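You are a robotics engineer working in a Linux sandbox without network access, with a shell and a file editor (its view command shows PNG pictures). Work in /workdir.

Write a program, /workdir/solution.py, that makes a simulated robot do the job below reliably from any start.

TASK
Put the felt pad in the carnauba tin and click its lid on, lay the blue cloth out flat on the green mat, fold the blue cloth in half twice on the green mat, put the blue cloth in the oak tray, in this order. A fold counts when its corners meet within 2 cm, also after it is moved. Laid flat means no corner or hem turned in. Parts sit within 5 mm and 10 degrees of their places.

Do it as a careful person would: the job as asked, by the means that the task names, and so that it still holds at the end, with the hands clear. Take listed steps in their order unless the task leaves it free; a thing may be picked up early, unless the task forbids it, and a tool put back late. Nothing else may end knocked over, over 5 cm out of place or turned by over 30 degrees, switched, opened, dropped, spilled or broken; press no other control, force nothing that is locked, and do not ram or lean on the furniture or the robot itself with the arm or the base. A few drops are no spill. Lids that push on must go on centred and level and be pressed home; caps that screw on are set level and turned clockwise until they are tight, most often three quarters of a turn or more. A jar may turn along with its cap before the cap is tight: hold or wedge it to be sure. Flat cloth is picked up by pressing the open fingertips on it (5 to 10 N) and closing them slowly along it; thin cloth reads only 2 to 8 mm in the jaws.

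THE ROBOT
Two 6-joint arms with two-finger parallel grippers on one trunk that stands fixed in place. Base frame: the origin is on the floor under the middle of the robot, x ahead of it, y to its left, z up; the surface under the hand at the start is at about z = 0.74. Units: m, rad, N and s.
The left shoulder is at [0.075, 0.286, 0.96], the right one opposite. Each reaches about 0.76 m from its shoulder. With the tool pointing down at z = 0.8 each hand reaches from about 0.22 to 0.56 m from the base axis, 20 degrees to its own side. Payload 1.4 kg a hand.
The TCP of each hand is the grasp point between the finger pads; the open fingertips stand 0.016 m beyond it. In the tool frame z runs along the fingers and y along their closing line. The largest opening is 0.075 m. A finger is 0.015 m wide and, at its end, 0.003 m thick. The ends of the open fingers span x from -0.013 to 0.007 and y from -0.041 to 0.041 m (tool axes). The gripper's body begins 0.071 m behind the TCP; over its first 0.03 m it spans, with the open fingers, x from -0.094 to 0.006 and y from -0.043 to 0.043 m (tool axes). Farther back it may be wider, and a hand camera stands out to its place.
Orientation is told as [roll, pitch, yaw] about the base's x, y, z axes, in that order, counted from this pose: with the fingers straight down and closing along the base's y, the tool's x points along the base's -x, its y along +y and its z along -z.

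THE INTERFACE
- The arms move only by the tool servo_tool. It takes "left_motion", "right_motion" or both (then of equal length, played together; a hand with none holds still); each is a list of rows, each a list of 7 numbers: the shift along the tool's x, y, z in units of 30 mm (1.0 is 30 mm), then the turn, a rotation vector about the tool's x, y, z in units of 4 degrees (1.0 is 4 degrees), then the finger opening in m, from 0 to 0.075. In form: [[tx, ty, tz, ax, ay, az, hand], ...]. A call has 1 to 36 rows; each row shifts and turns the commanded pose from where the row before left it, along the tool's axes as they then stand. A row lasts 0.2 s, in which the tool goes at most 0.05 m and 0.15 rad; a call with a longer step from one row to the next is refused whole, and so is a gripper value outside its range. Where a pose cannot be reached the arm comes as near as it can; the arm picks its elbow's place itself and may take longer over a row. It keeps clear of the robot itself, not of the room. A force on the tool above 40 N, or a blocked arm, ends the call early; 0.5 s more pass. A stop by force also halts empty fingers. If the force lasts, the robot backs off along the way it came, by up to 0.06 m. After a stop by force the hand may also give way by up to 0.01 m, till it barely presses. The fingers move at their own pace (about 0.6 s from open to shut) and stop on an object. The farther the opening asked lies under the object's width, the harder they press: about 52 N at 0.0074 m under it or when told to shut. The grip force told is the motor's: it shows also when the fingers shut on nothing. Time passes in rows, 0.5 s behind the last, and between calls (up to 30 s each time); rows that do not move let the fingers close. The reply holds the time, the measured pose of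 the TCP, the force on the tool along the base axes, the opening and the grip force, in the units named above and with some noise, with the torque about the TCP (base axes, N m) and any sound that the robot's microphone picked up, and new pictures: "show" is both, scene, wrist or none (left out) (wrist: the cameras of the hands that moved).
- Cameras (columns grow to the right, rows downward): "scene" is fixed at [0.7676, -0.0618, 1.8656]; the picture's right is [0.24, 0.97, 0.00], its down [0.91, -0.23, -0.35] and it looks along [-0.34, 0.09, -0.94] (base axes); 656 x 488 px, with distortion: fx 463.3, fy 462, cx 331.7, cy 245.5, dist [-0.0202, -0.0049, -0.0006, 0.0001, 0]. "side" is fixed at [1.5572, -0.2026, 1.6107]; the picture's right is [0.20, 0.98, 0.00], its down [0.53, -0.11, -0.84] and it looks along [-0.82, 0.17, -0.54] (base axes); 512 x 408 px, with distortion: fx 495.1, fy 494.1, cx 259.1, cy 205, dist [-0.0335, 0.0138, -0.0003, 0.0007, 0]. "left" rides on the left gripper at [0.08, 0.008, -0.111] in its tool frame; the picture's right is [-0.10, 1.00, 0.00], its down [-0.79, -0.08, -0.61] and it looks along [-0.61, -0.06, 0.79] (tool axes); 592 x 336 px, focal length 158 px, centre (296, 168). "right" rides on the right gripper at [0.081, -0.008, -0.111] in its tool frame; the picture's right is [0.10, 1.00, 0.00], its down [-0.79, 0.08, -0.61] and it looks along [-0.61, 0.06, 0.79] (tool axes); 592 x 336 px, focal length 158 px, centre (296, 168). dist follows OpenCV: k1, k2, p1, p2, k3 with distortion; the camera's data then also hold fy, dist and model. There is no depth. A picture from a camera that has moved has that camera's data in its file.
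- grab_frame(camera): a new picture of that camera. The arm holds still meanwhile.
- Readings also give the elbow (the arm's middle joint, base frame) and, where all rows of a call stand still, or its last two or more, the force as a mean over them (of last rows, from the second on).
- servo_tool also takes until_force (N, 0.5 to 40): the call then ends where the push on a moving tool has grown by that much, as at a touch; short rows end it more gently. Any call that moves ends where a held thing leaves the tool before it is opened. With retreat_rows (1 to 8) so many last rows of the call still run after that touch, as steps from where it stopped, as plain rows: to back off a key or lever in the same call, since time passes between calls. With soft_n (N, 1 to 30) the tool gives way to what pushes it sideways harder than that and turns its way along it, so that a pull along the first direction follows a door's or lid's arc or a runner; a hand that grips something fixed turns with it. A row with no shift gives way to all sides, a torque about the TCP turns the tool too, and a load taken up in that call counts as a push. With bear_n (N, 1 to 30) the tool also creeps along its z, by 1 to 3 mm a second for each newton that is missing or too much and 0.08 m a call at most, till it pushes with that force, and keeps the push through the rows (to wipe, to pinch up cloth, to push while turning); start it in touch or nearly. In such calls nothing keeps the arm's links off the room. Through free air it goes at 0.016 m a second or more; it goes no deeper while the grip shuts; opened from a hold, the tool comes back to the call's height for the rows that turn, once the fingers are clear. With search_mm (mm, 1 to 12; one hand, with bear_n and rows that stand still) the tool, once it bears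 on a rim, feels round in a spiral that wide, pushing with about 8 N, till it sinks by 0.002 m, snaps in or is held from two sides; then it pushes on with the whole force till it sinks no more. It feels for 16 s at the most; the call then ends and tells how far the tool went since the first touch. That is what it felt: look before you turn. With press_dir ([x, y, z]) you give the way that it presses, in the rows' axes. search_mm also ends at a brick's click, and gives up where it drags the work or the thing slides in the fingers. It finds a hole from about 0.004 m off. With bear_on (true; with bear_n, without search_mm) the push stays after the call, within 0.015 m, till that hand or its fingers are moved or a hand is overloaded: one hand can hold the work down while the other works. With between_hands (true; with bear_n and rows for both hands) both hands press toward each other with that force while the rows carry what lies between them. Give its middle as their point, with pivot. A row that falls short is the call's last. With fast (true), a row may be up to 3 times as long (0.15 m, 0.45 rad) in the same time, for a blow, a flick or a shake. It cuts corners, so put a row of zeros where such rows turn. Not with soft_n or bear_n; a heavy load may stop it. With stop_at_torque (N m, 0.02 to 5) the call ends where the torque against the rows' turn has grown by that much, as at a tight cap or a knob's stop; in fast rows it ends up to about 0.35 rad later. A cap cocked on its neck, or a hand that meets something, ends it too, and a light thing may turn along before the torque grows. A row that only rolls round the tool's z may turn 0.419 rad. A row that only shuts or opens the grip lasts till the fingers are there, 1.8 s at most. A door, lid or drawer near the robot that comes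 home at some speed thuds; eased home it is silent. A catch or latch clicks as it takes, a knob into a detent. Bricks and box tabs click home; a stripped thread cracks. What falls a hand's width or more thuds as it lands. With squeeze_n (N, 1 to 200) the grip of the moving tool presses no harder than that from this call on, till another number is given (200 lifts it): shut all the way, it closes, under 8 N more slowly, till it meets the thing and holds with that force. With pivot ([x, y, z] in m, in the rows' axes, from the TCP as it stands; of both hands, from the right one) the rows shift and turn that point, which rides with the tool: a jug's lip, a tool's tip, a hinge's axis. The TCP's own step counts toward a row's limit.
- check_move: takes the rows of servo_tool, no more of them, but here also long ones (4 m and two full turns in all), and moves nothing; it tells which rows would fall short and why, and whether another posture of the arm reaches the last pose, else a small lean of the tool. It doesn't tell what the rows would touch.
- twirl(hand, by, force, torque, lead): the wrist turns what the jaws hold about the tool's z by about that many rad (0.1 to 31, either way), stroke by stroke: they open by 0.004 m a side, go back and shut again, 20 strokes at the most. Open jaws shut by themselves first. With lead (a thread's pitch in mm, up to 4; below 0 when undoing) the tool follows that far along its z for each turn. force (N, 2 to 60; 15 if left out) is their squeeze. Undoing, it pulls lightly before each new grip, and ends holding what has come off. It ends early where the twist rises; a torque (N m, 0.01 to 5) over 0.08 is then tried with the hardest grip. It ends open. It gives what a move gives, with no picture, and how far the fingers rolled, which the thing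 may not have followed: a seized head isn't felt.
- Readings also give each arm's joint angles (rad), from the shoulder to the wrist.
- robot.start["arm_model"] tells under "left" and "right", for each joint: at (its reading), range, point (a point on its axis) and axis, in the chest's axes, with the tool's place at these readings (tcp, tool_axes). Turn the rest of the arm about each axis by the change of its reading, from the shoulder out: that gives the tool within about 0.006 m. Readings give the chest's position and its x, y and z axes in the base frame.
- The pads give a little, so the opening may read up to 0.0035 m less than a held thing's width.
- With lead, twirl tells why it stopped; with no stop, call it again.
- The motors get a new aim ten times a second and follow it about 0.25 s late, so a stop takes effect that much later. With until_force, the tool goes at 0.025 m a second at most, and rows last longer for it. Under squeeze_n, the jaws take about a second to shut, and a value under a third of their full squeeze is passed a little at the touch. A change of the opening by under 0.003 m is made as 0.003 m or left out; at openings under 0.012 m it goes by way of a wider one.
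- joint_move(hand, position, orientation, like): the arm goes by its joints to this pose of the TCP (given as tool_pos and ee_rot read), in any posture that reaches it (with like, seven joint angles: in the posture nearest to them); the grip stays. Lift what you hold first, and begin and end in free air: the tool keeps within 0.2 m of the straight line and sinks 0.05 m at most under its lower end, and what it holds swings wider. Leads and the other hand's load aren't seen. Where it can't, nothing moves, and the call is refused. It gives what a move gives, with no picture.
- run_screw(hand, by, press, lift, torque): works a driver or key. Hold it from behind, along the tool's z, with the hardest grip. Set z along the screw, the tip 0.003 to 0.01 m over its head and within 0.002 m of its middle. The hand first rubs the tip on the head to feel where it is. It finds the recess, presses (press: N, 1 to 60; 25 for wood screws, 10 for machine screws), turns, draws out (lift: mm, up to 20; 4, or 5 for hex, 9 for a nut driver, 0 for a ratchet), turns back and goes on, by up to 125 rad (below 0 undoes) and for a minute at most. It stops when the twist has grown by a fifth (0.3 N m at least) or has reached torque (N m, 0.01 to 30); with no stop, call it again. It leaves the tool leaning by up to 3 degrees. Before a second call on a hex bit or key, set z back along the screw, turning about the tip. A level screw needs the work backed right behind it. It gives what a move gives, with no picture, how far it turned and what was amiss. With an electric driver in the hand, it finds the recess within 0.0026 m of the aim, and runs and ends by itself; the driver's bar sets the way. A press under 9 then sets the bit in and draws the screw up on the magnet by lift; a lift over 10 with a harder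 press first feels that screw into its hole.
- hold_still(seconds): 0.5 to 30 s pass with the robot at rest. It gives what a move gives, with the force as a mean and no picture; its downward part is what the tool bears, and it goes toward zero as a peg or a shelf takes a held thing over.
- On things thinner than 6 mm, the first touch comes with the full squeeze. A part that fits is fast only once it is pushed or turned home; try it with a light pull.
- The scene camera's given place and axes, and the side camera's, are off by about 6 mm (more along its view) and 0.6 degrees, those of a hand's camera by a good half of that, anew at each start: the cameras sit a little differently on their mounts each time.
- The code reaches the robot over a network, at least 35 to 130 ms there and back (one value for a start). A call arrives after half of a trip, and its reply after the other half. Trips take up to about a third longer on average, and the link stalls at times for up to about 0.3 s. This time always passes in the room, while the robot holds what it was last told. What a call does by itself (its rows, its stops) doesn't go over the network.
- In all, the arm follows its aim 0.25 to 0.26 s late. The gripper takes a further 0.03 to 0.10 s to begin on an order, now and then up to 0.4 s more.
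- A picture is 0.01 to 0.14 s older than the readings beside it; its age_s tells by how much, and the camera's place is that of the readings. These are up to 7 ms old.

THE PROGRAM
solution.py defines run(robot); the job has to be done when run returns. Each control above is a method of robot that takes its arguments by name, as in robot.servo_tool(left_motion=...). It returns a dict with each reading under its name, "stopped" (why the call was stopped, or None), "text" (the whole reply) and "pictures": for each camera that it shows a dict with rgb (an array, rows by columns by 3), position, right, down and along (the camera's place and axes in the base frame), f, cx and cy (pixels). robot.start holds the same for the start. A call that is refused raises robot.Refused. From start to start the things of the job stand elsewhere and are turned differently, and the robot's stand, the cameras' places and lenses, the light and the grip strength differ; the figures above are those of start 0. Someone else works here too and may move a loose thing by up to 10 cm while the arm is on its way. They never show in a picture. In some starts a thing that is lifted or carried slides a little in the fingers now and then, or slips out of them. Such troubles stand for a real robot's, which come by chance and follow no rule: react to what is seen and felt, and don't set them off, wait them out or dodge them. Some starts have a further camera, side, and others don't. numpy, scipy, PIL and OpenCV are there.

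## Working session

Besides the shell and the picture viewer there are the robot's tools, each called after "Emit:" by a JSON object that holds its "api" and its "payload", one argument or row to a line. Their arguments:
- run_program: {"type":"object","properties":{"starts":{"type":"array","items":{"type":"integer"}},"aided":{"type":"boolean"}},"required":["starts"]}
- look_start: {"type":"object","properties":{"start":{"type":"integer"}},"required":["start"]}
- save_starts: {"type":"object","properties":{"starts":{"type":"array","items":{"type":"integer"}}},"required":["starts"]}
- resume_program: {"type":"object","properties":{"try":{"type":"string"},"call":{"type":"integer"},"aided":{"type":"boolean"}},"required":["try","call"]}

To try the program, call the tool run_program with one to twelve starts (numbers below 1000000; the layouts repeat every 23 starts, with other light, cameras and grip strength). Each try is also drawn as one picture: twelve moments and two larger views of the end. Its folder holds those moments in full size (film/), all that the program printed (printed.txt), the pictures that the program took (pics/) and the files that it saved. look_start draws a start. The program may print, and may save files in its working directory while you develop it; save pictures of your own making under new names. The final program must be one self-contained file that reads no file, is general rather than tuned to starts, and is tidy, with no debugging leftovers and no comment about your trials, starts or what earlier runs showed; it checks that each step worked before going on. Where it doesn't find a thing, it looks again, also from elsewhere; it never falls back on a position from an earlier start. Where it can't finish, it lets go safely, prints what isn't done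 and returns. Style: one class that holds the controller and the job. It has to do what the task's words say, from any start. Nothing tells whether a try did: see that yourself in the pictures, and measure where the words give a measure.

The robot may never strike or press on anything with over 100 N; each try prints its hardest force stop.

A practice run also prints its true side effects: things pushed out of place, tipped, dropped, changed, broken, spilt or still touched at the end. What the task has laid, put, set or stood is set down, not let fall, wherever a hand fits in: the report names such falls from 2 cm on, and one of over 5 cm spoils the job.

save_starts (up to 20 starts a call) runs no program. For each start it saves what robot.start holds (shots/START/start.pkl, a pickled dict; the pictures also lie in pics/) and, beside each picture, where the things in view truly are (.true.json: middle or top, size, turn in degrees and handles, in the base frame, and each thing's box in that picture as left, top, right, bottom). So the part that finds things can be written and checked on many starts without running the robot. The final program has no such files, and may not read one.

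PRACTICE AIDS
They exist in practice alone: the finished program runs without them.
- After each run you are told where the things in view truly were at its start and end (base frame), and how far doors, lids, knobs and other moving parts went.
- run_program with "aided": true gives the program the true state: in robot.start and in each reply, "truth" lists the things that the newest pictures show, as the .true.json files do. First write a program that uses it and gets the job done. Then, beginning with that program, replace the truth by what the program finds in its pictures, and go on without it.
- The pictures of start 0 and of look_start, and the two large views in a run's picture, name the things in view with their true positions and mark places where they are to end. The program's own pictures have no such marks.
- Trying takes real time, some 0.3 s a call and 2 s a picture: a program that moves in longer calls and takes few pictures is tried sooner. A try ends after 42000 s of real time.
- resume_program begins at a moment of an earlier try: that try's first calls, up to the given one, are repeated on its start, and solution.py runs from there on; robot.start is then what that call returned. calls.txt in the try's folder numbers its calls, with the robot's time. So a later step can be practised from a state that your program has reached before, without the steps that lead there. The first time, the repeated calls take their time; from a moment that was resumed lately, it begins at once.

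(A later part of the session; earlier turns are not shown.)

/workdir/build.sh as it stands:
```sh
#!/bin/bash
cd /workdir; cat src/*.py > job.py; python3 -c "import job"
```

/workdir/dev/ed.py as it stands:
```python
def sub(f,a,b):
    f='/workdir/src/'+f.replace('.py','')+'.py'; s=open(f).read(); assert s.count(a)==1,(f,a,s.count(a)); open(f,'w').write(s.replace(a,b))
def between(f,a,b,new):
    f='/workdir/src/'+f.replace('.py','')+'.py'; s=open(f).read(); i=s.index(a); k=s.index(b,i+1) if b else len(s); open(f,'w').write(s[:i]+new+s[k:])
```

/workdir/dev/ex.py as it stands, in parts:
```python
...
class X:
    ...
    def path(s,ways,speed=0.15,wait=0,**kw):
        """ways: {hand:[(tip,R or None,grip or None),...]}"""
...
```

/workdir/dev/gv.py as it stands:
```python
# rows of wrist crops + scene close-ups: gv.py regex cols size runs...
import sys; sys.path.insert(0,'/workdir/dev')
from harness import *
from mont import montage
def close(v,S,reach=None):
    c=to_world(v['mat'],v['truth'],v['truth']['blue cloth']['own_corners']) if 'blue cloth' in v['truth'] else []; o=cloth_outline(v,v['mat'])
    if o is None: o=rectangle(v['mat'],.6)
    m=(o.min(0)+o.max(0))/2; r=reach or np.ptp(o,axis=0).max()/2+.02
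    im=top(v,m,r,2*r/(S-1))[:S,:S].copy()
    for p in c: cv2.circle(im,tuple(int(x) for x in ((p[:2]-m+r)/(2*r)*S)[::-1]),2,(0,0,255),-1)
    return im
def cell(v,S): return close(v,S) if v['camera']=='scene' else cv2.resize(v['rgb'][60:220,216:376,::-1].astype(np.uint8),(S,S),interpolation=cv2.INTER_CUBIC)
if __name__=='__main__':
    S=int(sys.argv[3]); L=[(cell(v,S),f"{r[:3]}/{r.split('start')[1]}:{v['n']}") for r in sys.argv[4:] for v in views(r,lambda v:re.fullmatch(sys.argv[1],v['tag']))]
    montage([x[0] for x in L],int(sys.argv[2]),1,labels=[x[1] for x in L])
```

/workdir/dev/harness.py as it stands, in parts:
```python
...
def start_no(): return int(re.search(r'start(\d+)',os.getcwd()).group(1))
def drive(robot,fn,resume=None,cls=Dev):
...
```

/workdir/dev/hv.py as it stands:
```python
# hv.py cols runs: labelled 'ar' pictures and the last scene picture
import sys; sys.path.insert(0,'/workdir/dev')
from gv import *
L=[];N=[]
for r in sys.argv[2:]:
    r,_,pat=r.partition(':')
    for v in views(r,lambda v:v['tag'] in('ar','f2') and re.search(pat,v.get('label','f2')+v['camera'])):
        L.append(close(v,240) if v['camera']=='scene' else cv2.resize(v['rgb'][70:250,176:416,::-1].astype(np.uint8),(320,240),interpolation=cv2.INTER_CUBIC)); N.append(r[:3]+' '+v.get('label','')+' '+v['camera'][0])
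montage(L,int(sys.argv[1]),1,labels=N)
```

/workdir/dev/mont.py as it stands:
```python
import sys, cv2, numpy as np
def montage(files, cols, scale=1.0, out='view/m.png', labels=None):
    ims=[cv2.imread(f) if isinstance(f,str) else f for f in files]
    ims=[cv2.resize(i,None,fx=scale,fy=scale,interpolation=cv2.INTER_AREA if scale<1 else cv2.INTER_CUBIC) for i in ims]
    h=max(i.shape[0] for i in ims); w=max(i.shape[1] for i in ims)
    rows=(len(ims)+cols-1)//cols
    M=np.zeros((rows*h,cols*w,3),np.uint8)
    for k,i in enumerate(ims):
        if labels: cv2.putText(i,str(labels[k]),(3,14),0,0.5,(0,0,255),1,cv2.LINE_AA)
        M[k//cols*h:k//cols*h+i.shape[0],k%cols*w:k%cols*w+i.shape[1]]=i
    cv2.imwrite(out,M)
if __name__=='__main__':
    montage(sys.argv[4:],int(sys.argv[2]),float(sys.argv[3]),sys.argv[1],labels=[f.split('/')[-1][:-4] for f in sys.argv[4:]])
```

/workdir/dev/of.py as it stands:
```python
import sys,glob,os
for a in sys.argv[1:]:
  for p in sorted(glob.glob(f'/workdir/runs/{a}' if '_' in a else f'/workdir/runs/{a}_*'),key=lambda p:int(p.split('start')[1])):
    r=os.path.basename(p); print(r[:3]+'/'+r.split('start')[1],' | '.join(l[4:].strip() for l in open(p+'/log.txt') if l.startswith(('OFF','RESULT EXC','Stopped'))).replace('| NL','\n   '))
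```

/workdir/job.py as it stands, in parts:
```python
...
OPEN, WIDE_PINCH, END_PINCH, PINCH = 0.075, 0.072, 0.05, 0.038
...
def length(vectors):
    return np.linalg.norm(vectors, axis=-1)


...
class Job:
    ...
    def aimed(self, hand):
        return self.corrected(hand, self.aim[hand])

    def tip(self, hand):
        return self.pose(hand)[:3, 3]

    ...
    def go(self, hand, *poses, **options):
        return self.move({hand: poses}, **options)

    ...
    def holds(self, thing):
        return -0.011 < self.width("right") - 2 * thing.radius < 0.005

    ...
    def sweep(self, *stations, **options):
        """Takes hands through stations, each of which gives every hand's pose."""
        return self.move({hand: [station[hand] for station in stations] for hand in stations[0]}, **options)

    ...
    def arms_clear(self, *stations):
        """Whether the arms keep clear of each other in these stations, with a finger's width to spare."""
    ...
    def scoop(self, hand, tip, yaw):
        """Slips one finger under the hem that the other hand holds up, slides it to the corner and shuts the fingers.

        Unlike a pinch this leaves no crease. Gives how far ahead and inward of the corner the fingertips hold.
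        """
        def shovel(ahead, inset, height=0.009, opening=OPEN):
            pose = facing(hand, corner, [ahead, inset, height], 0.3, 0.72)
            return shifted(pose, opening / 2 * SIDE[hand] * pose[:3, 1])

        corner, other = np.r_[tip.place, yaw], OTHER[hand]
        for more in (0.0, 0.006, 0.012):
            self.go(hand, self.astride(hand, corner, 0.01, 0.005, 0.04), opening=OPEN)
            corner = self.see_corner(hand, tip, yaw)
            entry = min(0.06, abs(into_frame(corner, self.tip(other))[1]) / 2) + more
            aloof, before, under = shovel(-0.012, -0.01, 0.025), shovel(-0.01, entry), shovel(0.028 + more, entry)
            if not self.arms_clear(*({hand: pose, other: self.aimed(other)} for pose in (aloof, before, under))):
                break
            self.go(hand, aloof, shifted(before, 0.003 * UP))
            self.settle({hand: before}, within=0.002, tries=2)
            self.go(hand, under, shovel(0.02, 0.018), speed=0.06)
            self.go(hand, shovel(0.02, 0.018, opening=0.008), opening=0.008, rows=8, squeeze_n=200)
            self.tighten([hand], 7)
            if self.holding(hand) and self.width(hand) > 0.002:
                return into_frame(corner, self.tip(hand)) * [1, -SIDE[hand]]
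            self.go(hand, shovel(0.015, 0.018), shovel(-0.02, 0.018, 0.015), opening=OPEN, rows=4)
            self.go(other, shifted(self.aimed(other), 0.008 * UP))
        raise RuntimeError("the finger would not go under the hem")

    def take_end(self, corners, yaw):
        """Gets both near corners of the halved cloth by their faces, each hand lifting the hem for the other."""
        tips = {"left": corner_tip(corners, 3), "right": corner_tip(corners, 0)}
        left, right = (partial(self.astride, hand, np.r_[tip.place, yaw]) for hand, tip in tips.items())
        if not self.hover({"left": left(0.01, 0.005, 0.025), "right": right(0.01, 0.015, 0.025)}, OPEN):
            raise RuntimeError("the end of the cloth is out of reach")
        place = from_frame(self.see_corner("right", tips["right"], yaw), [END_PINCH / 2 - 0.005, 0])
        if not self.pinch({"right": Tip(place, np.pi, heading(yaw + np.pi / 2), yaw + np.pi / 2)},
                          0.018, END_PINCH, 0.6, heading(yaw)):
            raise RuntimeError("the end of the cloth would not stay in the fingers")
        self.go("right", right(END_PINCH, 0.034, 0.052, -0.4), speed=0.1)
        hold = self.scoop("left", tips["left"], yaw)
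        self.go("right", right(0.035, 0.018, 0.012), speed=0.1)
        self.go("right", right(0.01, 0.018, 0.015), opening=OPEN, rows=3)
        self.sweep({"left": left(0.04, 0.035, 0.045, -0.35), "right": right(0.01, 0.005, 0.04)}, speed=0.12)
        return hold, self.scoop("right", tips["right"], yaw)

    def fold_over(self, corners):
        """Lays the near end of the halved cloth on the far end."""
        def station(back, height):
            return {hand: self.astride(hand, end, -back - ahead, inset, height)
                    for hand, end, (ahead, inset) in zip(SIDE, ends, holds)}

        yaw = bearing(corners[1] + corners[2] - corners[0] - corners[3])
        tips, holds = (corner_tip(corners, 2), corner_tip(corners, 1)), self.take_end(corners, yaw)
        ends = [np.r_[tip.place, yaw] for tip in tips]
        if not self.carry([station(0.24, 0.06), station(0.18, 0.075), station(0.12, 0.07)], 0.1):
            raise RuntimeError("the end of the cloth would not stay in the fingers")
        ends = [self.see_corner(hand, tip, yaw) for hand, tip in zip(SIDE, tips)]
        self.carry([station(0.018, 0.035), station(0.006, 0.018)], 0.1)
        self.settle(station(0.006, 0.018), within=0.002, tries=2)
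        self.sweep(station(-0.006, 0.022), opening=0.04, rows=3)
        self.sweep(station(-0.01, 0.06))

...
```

```bash
cd /workdir && sed -n 1,56p src/60_tray.py; cat dev/ed.py; cat > dev/e.py <<'EOF'
from ed import *
f='70_cloth.py'
between(f,'        hold = self.scoop("left", tips["left"], yaw)\n','    def fold_over','''        holds = [self.scoop("left", tips["left"], yaw)]
        # The grippers' bodies overlap while one tilts behind the other: they part before they swing past each other.
        self.sweep({"left": left(0.025, 0.016, 0.025, 0.72), "right": right(0.04, 0.014, 0.022, -0.4)},
                   {"left": left(0.025, 0.016, 0.022, 0.3), "right": right(0.035, 0.016, 0.012)}, speed=0.1)
        self.go("right", right(0.01, 0.016, 0.015), opening=OPEN, rows=3)
        self.sweep({"left": left(0.04, 0.035, 0.045, -0.35), "right": right(0.01, -0.01, 0.04)}, speed=0.12)
        holds.append(self.scoop("right", tips["right"], yaw))
        self.sweep({"left": left(0.045, 0.016, 0.04, -0.35), "right": right(0.04, 0.016, 0.04, 0.72)}, speed=0.1)
        return holds

''')
sub(f,'''            if not self.arms_clear(*({hand: pose, other: self.aimed(other)} for pose in (aloof, before, under))):
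                break
''','''            clear = self.arms_clear(*({hand: pose, other: self.aimed(other)} for pose in (aloof, before, under)))
            if not clear or length(corner[:2] - tip.place) > 0.045:
                break
''')
EOF
cd dev && python e.py && cd .. && ./build.sh && grep -n "def take_end" -A26 job.py
```

```text
    def views_of(self, place, height):
        """Pictures of a place, one after the other: the scene camera's, then the right hand's from above."""
        self.park()
        yield self.look("scene")
        for shift in ([0.0, 0.0], [-0.06, 0.06], [0.0, -0.08]):
            point = at_height(place + shift, TABLE + height)
            self.travel({"right": self.nearest_to("right", leaning(point, outward("right", point), -0.4))}, rest=1)
            yield self.look("right")

    # ------------------------------------------------------------ the tray

    def see_tray(self, near):
        for view in self.views_of(near, 0.2):
            tray = find_tray(view, self.mat)
            if tray is not None:
                self.tray = tray
                return
        raise RuntimeError("the oak tray was not found")

    def wall_grip(self, goal):
        """The poses from and to which to slide the tray, by the wall that lies most in line with its middle."""
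        grips = []
        for side, along in product(np.pi * np.array([0.5, 1, 1.5]), np.linspace(-0.07, 0.07, 8)):
            wall = TRAY_WALL * heading(side) + along * heading(side + np.pi / 2)
            first, last = from_frame(self.tray, wall), from_frame(goal, wall)
            out = outward("right", (first + last) / 2)
            yaw = out + wrapped(self.tray[2] + side + np.pi / 2 - out, np.pi)
            ends = [self.reaching("right", at_height(place, TRAY_FLOOR + 0.015), yaw=yaw + angle)
                    for place, angle in ((first, 0), (last, wrapped(goal[2] - self.tray[2])))]
            if all(end is not None for end in ends):
                lever = abs(aside(first, last, from_frame(self.tray, [0.04, 0])))
                grips.append((lever + 0.3 * max(end[2, 2] for end in ends), *ends))
        if not grips:
            raise RuntimeError("the tray is out of reach")
        return min(grips, key=lambda grip: grip[0])[1:]

    def slide_tray(self, goal):
        """Slides the tray over the bench into this frame."""
        for within in (0.012, 0.016, 0.02, 0.028, 0.036):
            if length(goal[:2] - self.tray[:2]) < within and abs(wrapped(goal[2] - self.tray[2])) < 6 * within:
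                return
            start, end = self.wall_grip(goal)
            self.travel({"right": shifted(start, 0.025 * UP)}, opening=0.028)
            self.settle({"right": shifted(start, 0.025 * UP)}, within=0.003)
            self.go("right", start, speed=0.08)
            self.go("right", None, opening=0.0, squeeze_n=200)
            if self.width("right") > 0.004:
                self.go("right", end, speed=0.06, rest=2)
                self.go("right", shifted(end, np.clip(end[:3, 3] - self.tip("right"), -0.04, 0.04)), speed=0.06)
                self.go("right", self.pose("right"))
            self.let_go("right", opening=0.024)
            self.see_tray(goal[:2])
        raise RuntimeError("the tray would not slide")

    def plan_bench(self):
def sub(f,a,b):
    f='/workdir/src/'+f.replace('.py','')+'.py'; s=open(f).read(); assert s.count(a)==1,(f,a,s.count(a)); open(f,'w').write(s.replace(a,b))
def between(f,a,b,new):
    f='/workdir/src/'+f.replace('.py','')+'.py'; s=open(f).read(); i=s.index(a); k=s.index(b,i+1) if b else len(s); open(f,'w').write(s[:i]+new+s[k:])
1547:    def take_end(self, corners, yaw):
1548-        """Gets both near corners of the halved cloth by their faces, each hand lifting the hem for the other."""
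1549-        tips = {"left": corner_tip(corners, 3), "right": corner_tip(corners, 0)}
1550-        left, right = (partial(self.astride, hand, np.r_[tip.place, yaw]) for hand, tip in tips.items())
1551-        if not self.hover({"left": left(0.01, 0.005, 0.025), "right": right(0.01, 0.015, 0.025)}, OPEN):
1552-            raise RuntimeError("the end of the cloth is out of reach")
1553-        place = from_frame(self.see_corner("right", tips["right"], yaw), [END_PINCH / 2 - 0.005, 0])
1554-        if not self.pinch({"right": Tip(place, np.pi, heading(yaw + np.pi / 2), yaw + np.pi / 2)},
1555-                          0.018, END_PINCH, 0.6, heading(yaw)):
1556-            raise RuntimeError("the end of the cloth would not stay in the fingers")
1557-        self.go("right", right(END_PINCH, 0.034, 0.052, -0.4), speed=0.1)
1558-        holds = [self.scoop("left", tips["left"], yaw)]
1559-        # The grippers' bodies overlap while one tilts behind the other: they part before they swing past each other.
1560-        self.sweep({"left": left(0.025, 0.016, 0.025, 0.72), "right": right(0.04, 0.014, 0.022, -0.4)},
1561-                   {"left": left(0.025, 0.016, 0.022, 0.3), "right": right(0.035, 0.016, 0.012)}, speed=0.1)
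1562-        self.go("right", right(0.01, 0.016, 0.015), opening=OPEN, rows=3)
1563-        self.sweep({"left": left(0.04, 0.035, 0.045, -0.35), "right": right(0.01, -0.01, 0.04)}, speed=0.12)
1564-        holds.append(self.scoop("right", tips["right"], yaw))
1565-        self.sweep({"left": left(0.045, 0.016, 0.04, -0.35), "right": right(0.04, 0.016, 0.04, 0.72)}, speed=0.1)
1566-        return holds
1567-
1568-    def fold_over(self, corners):
1569-        """Lays the near end of the halved cloth on the far end."""
1570-        def station(back, height):
1571-            return {hand: self.astride(hand, end, -back - ahead, inset, height)
1572-                    for hand, end, (ahead, inset) in zip(SIDE, ends, holds)}
1573-
```

Emit:
{"api": "resume_program", "payload": {
  "try": "171_start21",
  "call": 216,
  "aided": true
}}

```text
start 21: the program ran to its end; ended at 388 s after 23 calls; force stops 0; side effects: none; picture: runs/181_start21/film.png
truly, at the start (base frame, m): felt pad middle [0.504, -0.333, 0.757], turned -21.0 degrees; carnauba tin lid middle [0.517, -0.482, 0.765], turned -111.0 degrees; blue cloth middle [0.523, 0.199, 0.757], its own corners [[0.497, 0.255, 0.741], [0.431, 0.195, 0.761], [0.625, 0.15, 0.743], [0.619, 0.284, 0.741]], 26% lying open; green mat top [0.52, -0.08, 0.74], turned -90.0 degrees; oak tray top [0.531, -0.32, 0.748], turned -21.0 degrees; carnauba wax tin middle [0.428, -0.448, 0.769], turned -21.0 degrees; oak tray middle [0.516, -0.359, 0.756], turned -21.0 degrees
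truly, at the end (base frame, m): carnauba tin lid middle [0.43, -0.527, 0.787], turned -54.0 degrees; blue cloth middle [0.475, -0.009, 0.745], its own corners [[0.355, -0.169, 0.749], [0.6, -0.173, 0.741], [0.604, 0.146, 0.742], [0.339, 0.157, 0.742]], 80% lying open; green mat top [0.52, -0.08, 0.74], turned -90.0 degrees; oak tray top [0.532, -0.399, 0.748], turned -21.0 degrees; carnauba wax tin middle [0.43, -0.527, 0.769], turned -21.0 degrees; oak tray middle [0.517, -0.438, 0.756], turned -21.0 degrees
EXC RuntimeError('the first fold is crooked') real 62 cpu 1
```

```bash
cd /workdir; python dev/of.py 181 | sed 's/ | / /g'; grep -c "passed its limit" runs/181*/log.txt; python dev/hv.py 4 181_start21
```

```text
181/21 f1 #217 [] m78 
    #217 t359 z[9,1,2,2] 0.95 mid l1 r-6 f1 #239 [] m55 the first fold is crooked LT EXC RuntimeError('the first fold is crooked')
0Traceback (most recent call last):
  File "/workdir/dev/hv.py", line 9, in <module>
    montage(L,int(sys.argv[1]),1,labels=N)
    ~~~~~~~^^^^^^^^^^^^^^^^^^^^^^^^^^^^^^^
  File "/workdir/dev/mont.py", line 5, in montage
    h=max(i.shape[0] for i in ims); w=max(i.shape[1] for i in ims)
ValueError: max() iterable argument is empty
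```

View /workdir/view/m.png

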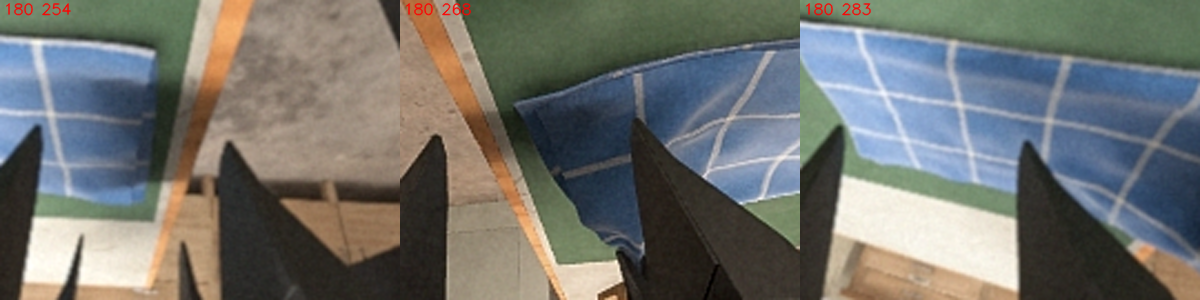

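```bash
cd /workdir && cat > solution.py <<'EOF'
import sys; sys.path.insert(0,'/workdir/dev')
from full import *
class X(Lab):
    cap=650
    skew=0.12*(start_no()%2)
    def check_square(s): pass
    def tidy_up(s): pass
    def stow_cloth(s):
        try: super().stow_cloth()
        except RuntimeError: pass
def run(robot): drive(robot,lambda j: j.run(),cls=X)
EOF
```

```text
(no output)
```

Emit:
{"api": "run_program", "payload": {
  "starts": [0,1,2,3,4,5,7,8,15,17,20,21],
  "aided": true
}}

```text
start 0: the program ran to its end; ended at 445 s after 276 calls; force stops 0; side effects: none; picture: runs/182_start0/film.png
truly, at the start (base frame, m): felt pad middle [0.379, -0.412, 0.757], turned 95.0 degrees; carnauba tin lid middle [0.506, -0.334, 0.765], turned 5.0 degrees; blue cloth middle [0.497, 0.381, 0.759], its own corners [[0.464, 0.439, 0.741], [0.408, 0.352, 0.753], [0.602, 0.358, 0.741], [0.563, 0.501, 0.741]], 25% lying open; green mat top [0.47, 0.02, 0.74], turned -90.0 degrees; oak tray top [0.355, -0.394, 0.748], turned 95.0 degrees; oak tray middle [0.397, -0.39, 0.756], turned 95.0 degrees; carnauba wax tin middle [0.515, -0.429, 0.769], turned 95.0 degrees
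truly, at the end (base frame, m): felt pad middle [0.516, -0.43, 0.777], turned 102.0 degrees; carnauba tin lid middle [0.517, -0.429, 0.787], turned -6.0 degrees; blue cloth middle [0.326, -0.432, 0.757], its own corners [[0.402, -0.38, 0.749], [0.401, -0.384, 0.75], [0.418, -0.35, 0.749], [0.405, -0.346, 0.751]], 24% lying open; green mat top [0.47, 0.02, 0.74], turned -90.0 degrees; oak tray top [0.355, -0.394, 0.748], turned 95.0 degrees; oak tray middle [0.397, -0.39, 0.756], turned 95.0 degrees; carnauba wax tin middle [0.517, -0.429, 0.769], turned 96.0 degrees
 real 1141 cpu 8

start 1: the program ran to its end; ended at 494 s after 284 calls; force stops 0; side effects: none; picture: runs/182_start1/film.png
truly, at the start (base frame, m): felt pad middle [0.47, -0.484, 0.757], turned -41.0 degrees; carnauba tin lid middle [0.431, -0.628, 0.765], turned -131.0 degrees; blue cloth middle [0.507, 0.168, 0.761], its own corners [[0.46, 0.208, 0.741], [0.419, 0.128, 0.759], [0.609, 0.141, 0.741], [0.541, 0.289, 0.741]], 24% lying open; green mat top [0.52, -0.13, 0.74], turned -90.0 degrees; oak tray top [0.499, -0.48, 0.748], turned -41.0 degrees; carnauba wax tin middle [0.359, -0.566, 0.769], turned -41.0 degrees; oak tray middle [0.472, -0.512, 0.756], turned -41.0 degrees
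truly, at the end (base frame, m): felt pad middle [0.361, -0.567, 0.777], turned -60.0 degrees; carnauba tin lid middle [0.361, -0.566, 0.787], turned -74.0 degrees; blue cloth middle [0.501, -0.479, 0.752], its own corners [[0.504, -0.381, 0.749], [0.506, -0.382, 0.751], [0.51, -0.354, 0.749], [0.502, -0.358, 0.756]], 29% lying open; green mat top [0.52, -0.13, 0.74], turned -90.0 degrees; oak tray top [0.499, -0.48, 0.748], turned -41.0 degrees; carnauba wax tin middle [0.361, -0.566, 0.769], turned -43.0 degrees; oak tray middle [0.472, -0.512, 0.756], turned -41.0 degrees
 real 1300 cpu 9

start 2: the program ran to its end; ended at 546 s after 327 calls; force stops 0; side effects: none; picture: runs/182_start2/film.png
truly, at the start (base frame, m): felt pad middle [0.4, -0.487, 0.757], turned -152.0 degrees; carnauba tin lid middle [0.28, -0.398, 0.765], turned 118.0 degrees; blue cloth middle [0.446, 0.201, 0.76], its own corners [[0.408, 0.254, 0.741], [0.347, 0.184, 0.757], [0.532, 0.161, 0.741], [0.526, 0.308, 0.741]], 24% lying open; green mat top [0.42, -0.18, 0.74], turned -90.0 degrees; oak tray top [0.392, -0.515, 0.748], turned -152.0 degrees; carnauba wax tin middle [0.364, -0.354, 0.769], turned -152.0 degrees; oak tray middle [0.373, -0.478, 0.756], turned -152.0 degrees
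truly, at the end (base frame, m): felt pad middle [0.36, -0.413, 0.777], turned -133.0 degrees; carnauba tin lid middle [0.359, -0.413, 0.787], turned 134.0 degrees; blue cloth middle [0.387, -0.613, 0.754], its own corners [[0.435, -0.502, 0.764], [0.447, -0.512, 0.758], [0.379, -0.525, 0.753], [0.402, -0.509, 0.752]], 27% lying open; green mat top [0.42, -0.18, 0.74], turned -90.0 degrees; oak tray top [0.39, -0.574, 0.748], turned -151.0 degrees; oak tray middle [0.369, -0.537, 0.756], turned -151.0 degrees; carnauba wax tin middle [0.359, -0.413, 0.769], turned -152.0 degrees
 real 1351 cpu 10

start 3: the program ran to its end; ended at 655 s after 342 calls; force stops 0; side effects: none; picture: runs/182_start3/film.png
truly, at the start (base frame, m): felt pad middle [0.401, -0.523, 0.757], turned -14.0 degrees; carnauba tin lid middle [0.433, -0.668, 0.765], turned -104.0 degrees; blue cloth middle [0.461, 0.138, 0.758], its own corners [[0.41, 0.177, 0.741], [0.369, 0.083, 0.746], [0.565, 0.102, 0.741], [0.507, 0.263, 0.741]], 27% lying open; green mat top [0.42, -0.18, 0.74], turned -90.0 degrees; oak tray top [0.426, -0.506, 0.748], turned -14.0 degrees; carnauba wax tin middle [0.34, -0.646, 0.769], turned -14.0 degrees; oak tray middle [0.416, -0.547, 0.756], turned -14.0 degrees
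truly, at the end (base frame, m): felt pad middle [0.427, -0.647, 0.777], turned -29.0 degrees; carnauba tin lid middle [0.425, -0.647, 0.787], turned -82.0 degrees; blue cloth middle [0.511, 0.028, 0.749], its own corners [[0.557, 0.012, 0.741], [0.402, 0.046, 0.746], [0.339, -0.019, 0.746], [0.561, 0.03, 0.743]], 42% lying open; green mat top [0.42, -0.18, 0.74], turned -90.0 degrees; oak tray top [0.511, -0.507, 0.748], turned -14.0 degrees; carnauba wax tin middle [0.425, -0.647, 0.769], turned -10.0 degrees; oak tray middle [0.5, -0.548, 0.756], turned -14.0 degrees
EXC Exception('cap') real 1520 cpu 12

start 4: the program ran to its end; ended at 684 s after 383 calls; force stops 0; side effects: none; picture: runs/182_start4/film.png
truly, at the start (base frame, m): felt pad middle [0.512, -0.299, 0.757], turned 146.0 degrees; carnauba tin lid middle [0.533, -0.151, 0.765], turned 56.0 degrees; blue cloth middle [0.575, 0.292, 0.76], its own corners [[0.563, 0.361, 0.741], [0.483, 0.311, 0.752], [0.651, 0.264, 0.742], [0.685, 0.324, 0.741]], 22% lying open; green mat top [0.52, -0.03, 0.74], turned -90.0 degrees; oak tray top [0.484, -0.306, 0.748], turned 146.0 degrees; oak tray middle [0.507, -0.271, 0.756], turned 146.0 degrees
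truly, at the end (base frame, m): felt pad middle [0.61, -0.331, 0.777], turned -176.0 degrees; carnauba tin lid middle [0.608, -0.33, 0.787], turned 50.0 degrees; blue cloth middle [0.468, -0.021, 0.743], its own corners [[0.62, -0.191, 0.746], [0.308, -0.162, 0.753], [0.312, 0.135, 0.759], [0.623, 0.13, 0.745]], 91% lying open; green mat top [0.52, -0.03, 0.74], turned -90.0 degrees; oak tray top [0.481, -0.436, 0.748], turned 148.0 degrees; oak tray middle [0.503, -0.4, 0.756], turned 148.0 degrees
EXC Exception('cap') real 1644 cpu 12

start 5: the program ran to its end; ended at 660 s after 357 calls; force stops 0; side effects: none; picture: runs/182_start5/film.png
truly, at the start (base frame, m): felt pad middle [0.456, -0.479, 0.757], turned -21.0 degrees; carnauba tin lid middle [0.469, -0.628, 0.765], turned -111.0 degrees; blue cloth middle [0.556, 0.204, 0.76], its own corners [[0.527, 0.264, 0.741], [0.475, 0.183, 0.753], [0.625, 0.195, 0.741], [0.6, 0.32, 0.741]], 22% lying open; green mat top [0.52, -0.13, 0.74], turned -90.0 degrees; oak tray top [0.483, -0.466, 0.748], turned -21.0 degrees; carnauba wax tin middle [0.38, -0.594, 0.769], turned -21.0 degrees; oak tray middle [0.468, -0.505, 0.756], turned -21.0 degrees
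truly, at the end (base frame, m): felt pad middle [0.424, -0.592, 0.777], turned -28.0 degrees; carnauba tin lid middle [0.423, -0.592, 0.787], turned -71.0 degrees; blue cloth middle [0.463, -0.114, 0.744], its own corners [[0.318, 0.055, 0.752], [0.57, -0.01, 0.754], [0.596, -0.292, 0.743], [0.309, -0.254, 0.741]], 87% lying open; green mat top [0.52, -0.13, 0.74], turned -90.0 degrees; oak tray top [0.525, -0.464, 0.748], turned -21.0 degrees; carnauba wax tin middle [0.423, -0.592, 0.769], turned -10.0 degrees; oak tray middle [0.51, -0.503, 0.756], turned -21.0 degrees
EXC Exception('cap') real 1526 cpu 12

start 7: the program ran to its end; ended at 502 s after 291 calls; force stops 0; side effects: none; picture: runs/182_start7/film.png
truly, at the start (base frame, m): felt pad middle [0.443, -0.473, 0.757], turned 91.0 degrees; carnauba tin lid middle [0.576, -0.406, 0.765], turned 1.0 degrees; blue cloth middle [0.496, 0.241, 0.758], its own corners [[0.444, 0.27, 0.741], [0.416, 0.173, 0.75], [0.589, 0.243, 0.743], [0.544, 0.37, 0.741]], 26% lying open; green mat top [0.47, -0.08, 0.74], turned -90.0 degrees; oak tray top [0.421, -0.454, 0.748], turned 91.0 degrees; oak tray middle [0.463, -0.453, 0.756], turned 91.0 degrees; carnauba wax tin middle [0.578, -0.501, 0.769], turned 91.0 degrees
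truly, at the end (base frame, m): felt pad middle [0.552, -0.505, 0.777], turned 92.0 degrees; carnauba tin lid middle [0.55, -0.506, 0.787], turned -10.0 degrees; blue cloth middle [0.369, -0.478, 0.754], its own corners [[0.451, -0.417, 0.749], [0.425, -0.425, 0.75], [0.454, -0.386, 0.749], [0.435, -0.384, 0.753]], 28% lying open; green mat top [0.47, -0.08, 0.74], turned -90.0 degrees; oak tray top [0.392, -0.458, 0.748], turned 91.0 degrees; oak tray middle [0.434, -0.457, 0.756], turned 91.0 degrees; carnauba wax tin middle [0.55, -0.506, 0.769], turned 94.0 degrees
 real 1307 cpu 10

start 8: the program ran to its end; ended at 693 s after 397 calls; force stops 0; side effects: none; picture: runs/182_start8/film.png
truly, at the start (base frame, m): felt pad middle [0.447, -0.412, 0.757], turned -5.0 degrees; carnauba tin lid middle [0.499, -0.552, 0.765], turned -95.0 degrees; blue cloth middle [0.511, 0.252, 0.758], its own corners [[0.465, 0.295, 0.741], [0.431, 0.206, 0.763], [0.603, 0.267, 0.741], [0.583, 0.37, 0.741]], 25% lying open; green mat top [0.47, -0.03, 0.74], turned -90.0 degrees; oak tray top [0.469, -0.392, 0.748], turned -5.0 degrees; carnauba wax tin middle [0.405, -0.543, 0.769], turned -5.0 degrees; oak tray middle [0.465, -0.434, 0.756], turned -5.0 degrees
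truly, at the end (base frame, m): felt pad middle [0.491, -0.541, 0.777], turned -34.0 degrees; carnauba tin lid middle [0.489, -0.542, 0.787], turned -70.0 degrees; blue cloth middle [0.417, -0.021, 0.743], its own corners [[0.553, -0.198, 0.747], [0.3, -0.14, 0.743], [0.271, 0.15, 0.741], [0.58, 0.12, 0.754]], 87% lying open; green mat top [0.47, -0.03, 0.74], turned -90.0 degrees; oak tray top [0.55, -0.391, 0.748], turned -4.0 degrees; carnauba wax tin middle [0.489, -0.542, 0.769], turned -5.0 degrees; oak tray middle [0.547, -0.433, 0.756], turned -4.0 degrees
EXC Exception('cap') real 1516 cpu 12

start 15: the program ran to its end; ended at 689 s after 401 calls; force stops 0; side effects: none; picture: runs/182_start15/film.png
truly, at the start (base frame, m): felt pad middle [0.542, -0.405, 0.757], turned 150.0 degrees; carnauba tin lid middle [0.552, -0.257, 0.765], turned 60.0 degrees; blue cloth middle [0.541, 0.337, 0.76], its own corners [[0.52, 0.39, 0.741], [0.455, 0.349, 0.757], [0.607, 0.346, 0.743], [0.605, 0.453, 0.741]], 22% lying open; green mat top [0.52, -0.03, 0.74], turned -90.0 degrees; oak tray top [0.514, -0.415, 0.748], turned 150.0 degrees; oak tray middle [0.535, -0.378, 0.756], turned 150.0 degrees
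truly, at the end (base frame, m): felt pad middle [0.633, -0.309, 0.777], turned 165.0 degrees; carnauba tin lid middle [0.633, -0.308, 0.787], turned 41.0 degrees; blue cloth middle [0.426, -0.002, 0.744], its own corners [[0.584, -0.16, 0.747], [0.354, -0.142, 0.749], [0.343, 0.14, 0.751], [0.545, 0.15, 0.741]], 79% lying open; green mat top [0.52, -0.03, 0.74], turned -90.0 degrees; oak tray top [0.514, -0.421, 0.748], turned 151.0 degrees
EXC Exception('cap') real 1672 cpu 11

start 17: the program ran to its end; ended at 656 s after 381 calls; force stops 0; side effects: none; picture: runs/182_start17/film.png
truly, at the start (base frame, m): felt pad middle [0.519, -0.381, 0.757], turned 158.0 degrees; carnauba tin lid middle [0.508, -0.233, 0.765], turned 68.0 degrees; blue cloth middle [0.437, 0.286, 0.759], its own corners [[0.415, 0.345, 0.741], [0.347, 0.279, 0.747], [0.501, 0.28, 0.741], [0.501, 0.408, 0.741]], 22% lying open; green mat top [0.47, -0.08, 0.74], turned -90.0 degrees; oak tray top [0.492, -0.394, 0.748], turned 158.0 degrees; oak tray middle [0.508, -0.355, 0.756], turned 158.0 degrees
truly, at the end (base frame, m): felt pad middle [0.593, -0.346, 0.777], turned 173.0 degrees; carnauba tin lid middle [0.595, -0.347, 0.787], turned 35.0 degrees; blue cloth middle [0.412, -0.061, 0.743], its own corners [[0.566, 0.087, 0.755], [0.555, -0.211, 0.741], [0.31, -0.203, 0.763], [0.281, 0.085, 0.774]], 86% lying open; green mat top [0.47, -0.08, 0.74], turned -90.0 degrees; oak tray top [0.49, -0.474, 0.748], turned 159.0 degrees; oak tray middle [0.506, -0.435, 0.756], turned 159.0 degrees
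EXC Exception('cap') real 1640 cpu 11

start 20: the program ran to its end; ended at 654 s after 395 calls; force stops 0; side effects: none; picture: runs/182_start20/film.png
truly, at the start (base frame, m): felt pad middle [0.476, -0.414, 0.757], turned -8.0 degrees; carnauba tin lid middle [0.521, -0.556, 0.765], turned -98.0 degrees; blue cloth middle [0.5, 0.167, 0.758], its own corners [[0.441, 0.196, 0.741], [0.417, 0.104, 0.746], [0.614, 0.184, 0.741], [0.529, 0.294, 0.741]], 28% lying open; green mat top [0.52, -0.18, 0.74], turned -90.0 degrees; oak tray top [0.499, -0.395, 0.748], turned -8.0 degrees; carnauba wax tin middle [0.427, -0.542, 0.769], turned -8.0 degrees; oak tray middle [0.493, -0.437, 0.756], turned -8.0 degrees
truly, at the end (base frame, m): felt pad middle [0.524, -0.628, 0.777], turned -21.0 degrees; carnauba tin lid middle [0.522, -0.628, 0.787], turned -73.0 degrees; blue cloth middle [0.487, -0.09, 0.744], its own corners [[0.655, -0.028, 0.741], [0.335, 0.008, 0.746], [0.318, -0.026, 0.743], [0.638, -0.022, 0.749]], 48% lying open; green mat top [0.52, -0.18, 0.74], turned -90.0 degrees; oak tray top [0.588, -0.478, 0.748], turned -6.0 degrees; carnauba wax tin middle [0.522, -0.628, 0.769], turned -3.0 degrees
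EXC Exception('cap') real 1501 cpu 12

start 21: the program ran to its end; ended at 523 s after 314 calls; force stops 0; side effects: none; picture: runs/182_start21/film.png
truly, at the start (base frame, m): felt pad middle [0.504, -0.333, 0.757], turned -21.0 degrees; carnauba tin lid middle [0.517, -0.482, 0.765], turned -111.0 degrees; blue cloth middle [0.523, 0.199, 0.757], its own corners [[0.497, 0.255, 0.741], [0.431, 0.195, 0.761], [0.625, 0.15, 0.743], [0.619, 0.284, 0.741]], 26% lying open; green mat top [0.52, -0.08, 0.74], turned -90.0 degrees; oak tray top [0.531, -0.32, 0.748], turned -21.0 degrees; carnauba wax tin middle [0.428, -0.448, 0.769], turned -21.0 degrees; oak tray middle [0.516, -0.359, 0.756], turned -21.0 degrees
truly, at the end (base frame, m): felt pad middle [0.429, -0.524, 0.777], turned -35.0 degrees; carnauba tin lid middle [0.43, -0.524, 0.787], turned -53.0 degrees; blue cloth middle [0.54, -0.416, 0.754], its own corners [[0.492, -0.315, 0.749], [0.503, -0.322, 0.761], [0.465, -0.352, 0.77], [0.467, -0.359, 0.768]], 24% lying open; green mat top [0.52, -0.08, 0.74], turned -90.0 degrees; oak tray top [0.531, -0.395, 0.748], turned -21.0 degrees; carnauba wax tin middle [0.43, -0.524, 0.769], turned -18.0 degrees; oak tray middle [0.517, -0.434, 0.756], turned -21.0 degrees
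 real 1230 cpu 10
```

```bash
cd /workdir; python dev/of.py 182 | sed 's/ | / /g'; grep -c "passed its limit" runs/182*/log.txt | grep -v ":0"
```

```text
182/0 t86 [0,0,18] 3+H32% 3~a54% 21+a12 FP4 NP2 
    #167 t261 z[1,5,6,6] 0.97 mid l2 r1 f1 #192 [[1,1,4],[0,2,4]] m4 sw #199  m3 s [[-3,1,5],[0,1,5]] l2.9/8 [[28,19],[24,20]] h[24,20] r2.5/7 h[25,20] #252 saw 41 n50 s[28,-10] =36/42 [[-1,0,1],[13,33,20],[1,34,24]] STOW li 36 w5.6 #276 saw 13 n71 s[-23,12] =38/38 [[-1,-4,1],[17,30,0],[4,34,2]] the corner of the folded cloth could not be taken
182/1 t86 [0,0,18] 3H35% 3~?a49% ~1+a28(../.23u) 30+a6 NP4 FP4 
    #179 t305 z[5,2,4,2] 0.99 mid l-2 r-2 f1 #205 [[0,-2,4],[0,-1,8]] m5 sw #212  m5 s [[-1,1,9],[2,-1,3]] l2.9/12 [[15,16],[22,20]] h[25,20] r2.6/7 h[25,19] #261 saw 32 n56 s[27,-10] =48/51 [[0,1,5],[-7,30,20],[-35,32,19]] STOW li 49 w9.0 #284 saw 13 n86 s[1,2] =28/28 [[1,-2,2],[23,16,0],[14,18,7]] DONE t494
182/2 t84 [0,0,18] xH31% ~1+a54% 30a65% 21a31(18o35o/.44o) 30a10 NP3 FP6 
    #217 t367 z[17,1,3,1] 0.99 mid l0 r1 f1 #242 [[2,6,1],[16,6,8]] m9 sw #249  m9 s [[-6,18,8],[-7,2,1]] l2.9/9 [[28,17],[18,17]] h[24,18] r2.8/8 h[25,20] #300 saw 62 n76 s[8,16] =60/60 [[-6,14,5],[-30,34,-5],[-48,36,-7]] STOW li 63 w4.8 #327 saw 39 n42 s[-8,26] =69/69 [[-7,14,6],[-41,19,-6],[-68,13,-5]] DONE t546
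182/3 t85 [0,0,18] 3+?H40% 32a39% 1H32% 1~+a52% 23a17(22o24o/..) S18(22o18o/..) FP15(16o18o/..) NP9 10+a23(../.38o) S11 S14 NP6 FP3 
    #278 t528 z[1,5,5,11] 0.97 mid l6 r1 f1 #300 [[17,-12,4],[0,-8,0]] m11 the first fold is crooked xH33% x2?a42% LT EXC Exception('cap')
182/4 t103 [0,0,18] x+H34% ~0a46% 10a27(16o30o/..) 23a16(.29o/..) S12(.23o/..) 10U40(../52o30o) 23+a32 10?a30% ~+H26% 23a49% 30+a24(17o./..) S24(../.17u) NP8 FP8 21a12 LT EXC Exception('cap')
182/5 t98 [0,0,18] xH42% ~3a68% 30a10 S11 NP8 FP7 
    #177 t292 z[7,1,1,1] 0.96 mid l7 r-7 f1 #199 [[-33,40,1],[-25,-41,0]] m22 the first fold is crooked 2?H36% x0a78(../.137u) 21a7 NP7 FP4 
    #270 t486 z[6,1,9,1] 0.97 mid l8 r-1 f1 #292 [[-37,25,0],[-2,-25,3]] m24 the first fold is crooked xH32% x2a64% 03+a27(../.74o) LT EXC Exception('cap')
182/7 t90 [0,0,18] ~+H26% ~0a53% 30a11(../22u19o) S13(../17u.) FP6(../17u.) NP5(../16u.) 
    #183 t305 z[11,1,11,8] 0.96 mid l-1 r-6 f1 #209 [[-6,0,17],[-7,21,2]] m7 sw #216  m6 s [[-22,-6,1],[-1,-5,16]] l2.7/12 [[31,14],[25,16]] h[25,21] r2.7/13 h[24,19] #264 saw 40 n46 s[24,-13] =40/47 [[-22,-6,2],[12,17,25],[-5,28,25]] STOW li 38 w4.7 #291 saw 15 n91 s[10,6] =49/49 [[-26,-7,1],[4,31,0],[-15,33,4]] DONE t502
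182/8 t109 [0,0,18] 3H33% 3~a52% 21+a11(.17o/..) S11(.17o/..) 30++U28(../.62o) 21a13 S10 S10 NP11 FP7 
    #271 t462 z[19,2,1,15] 0.94 mid l10 r-2 f1 #293 [] m53 the first fold is crooked 21a12(.16o/..) S14 FP10 NP6 FP7 
    #346 t610 z[8,2,5,12] 0.94 mid l5 r0 f1 #368 [] m54 the first fold is crooked 21+a25(25o./..) LT EXC Exception('cap')
182/15 t109 [0,0,18] 3H34% 32a68% 32a42(.78o/.41o) ~1a36(.78o/..) 32+a68% 01?a30% 1++H34% ~~a39% ~1a67% 20a48% 30a15(.22o/..) S13(.20o/..) 21U32(48o38o/.25u) LT EXC Exception('cap')
182/17 t98 [0,0,18] 3+H36% 32a41% 3~a48% 01a32(.74u/74u57o) 32a31(.37u/36u78o) ~1a45(.63u/37o69o) 32a30(.62u/29u17o) 01a12(.31o/24u.) S18(.24o/34u.) S16(.23u/31u.) 32U34(26o./36o33o) 01a10(19o./..) S12 S12(19o./..) 32U19(34o./21u.) LT EXC Exception('cap')
182/20 t87 [0,0,18] 2H35% 2xa65% 10a12 NP7 FP5 
    #156 t246 z[1,6,16,1] 0.96 mid l2 r0 f1 #182 [[1,-9,7],[-2,-9,1]] m5 sw #189  m4 s [[8,-2,1],[9,-1,7]] l2.2/4 [[17,34],[12,38]] h[24,18] r1.7/46 r1.7/45 r1.7/46 the finger would not go under the hem 2H45% 2xa64% 1~a31(56o./..) 23a8 NP5 FP3 
    #360 t589 z[7,1,4,7] 0.97 mid l-3 r0 f1 #387 [[32,-12,1],[5,18,7]] m10 sw #394  m12 the halved cloth would not turn LT EXC Exception('cap')
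182/21 t87 [0,0,18] ~H36% ~0a62% 30a9 S11 S11 FP10 NP4 
    #199 t321 z[4,12,1,9] 0.96 mid l3 r-5 f1 #224 [[7,-5,4],[-13,4,12]] m6 sw #231  m5 s [[-3,-13,12],[6,5,3]] l2.9/8 [[25,19],[20,19]] h[25,19] r2.9/8 h[25,19] #284 saw 21 n26 s[19,-15] =44/49 [[-4,-9,10],[-22,23,25],[-34,23,26]] STOW li 47 li 49 w4.9 #314 saw 13 n30 s[0,-5] =52/54 [[-4,-12,12],[-42,18,21],[-49,14,19]] DONE t522
```

```bash
cd /workdir && python dev/gv.py f2 6 220 182_start0 182_start1 182_start2 182_start7 182_start21; grep -n "^#24[0-9]\|^#25[0-2]" runs/182_start0/log.txt | cut -c1-220
```

```text
206:#240 t371+2.7 scoop r[ 0.304 -0.022  0.753] F[0 0 1] w7.9 g0 
207:#241 t373+1.3 sweep r[ 0.304 -0.022  0.753] F[ 0 -1  0] w5.1 g0 
208:#242 t374+1.5 sweep r[ 0.304 -0.022  0.754] F[0 0 1] w2.5 g7 
211:#244 t375+1.1 sweep l[0.318 0.066 0.782] F[-2 -2  0] w2.9 g7 r[ 0.308 -0.032  0.786] F[ 1  3 -2] w2.5 g7 
212:#245 t380+4.3 sweep l[0.485 0.059 0.815] F[ 7  1 -2] w3.0 g8 r[ 0.426 -0.042  0.815] F[-10  -2   2] w2.5 g6 
213:#248 t383+3.0 sweep l[0.58  0.049 0.768] F[ 7  2 -2] w3.2 g8 r[ 0.517 -0.048  0.765] F[-13  -2   2] w2.5 g6 
214:#249 t384+1.2 sweep l[0.563 0.037 0.764] F[-2  0  0] w39.8 g0 r[ 0.558 -0.084  0.764] F[2 1 0] w40.0 g0 
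215:#250 t385+1.0 sweep l[0.566 0.035 0.797] F[ 2 -1 -1] w39.8 g0 r[ 0.559 -0.084  0.797] F[5 1 0] w40.0 g0 
216:#251 t390+5.4 park l[0.182 0.551 0.979] F[ 0  1 -1] w75.0 g0 r[ 0.182 -0.551  0.98 ] F[ 1 -2  0] w74.5 g0 
```

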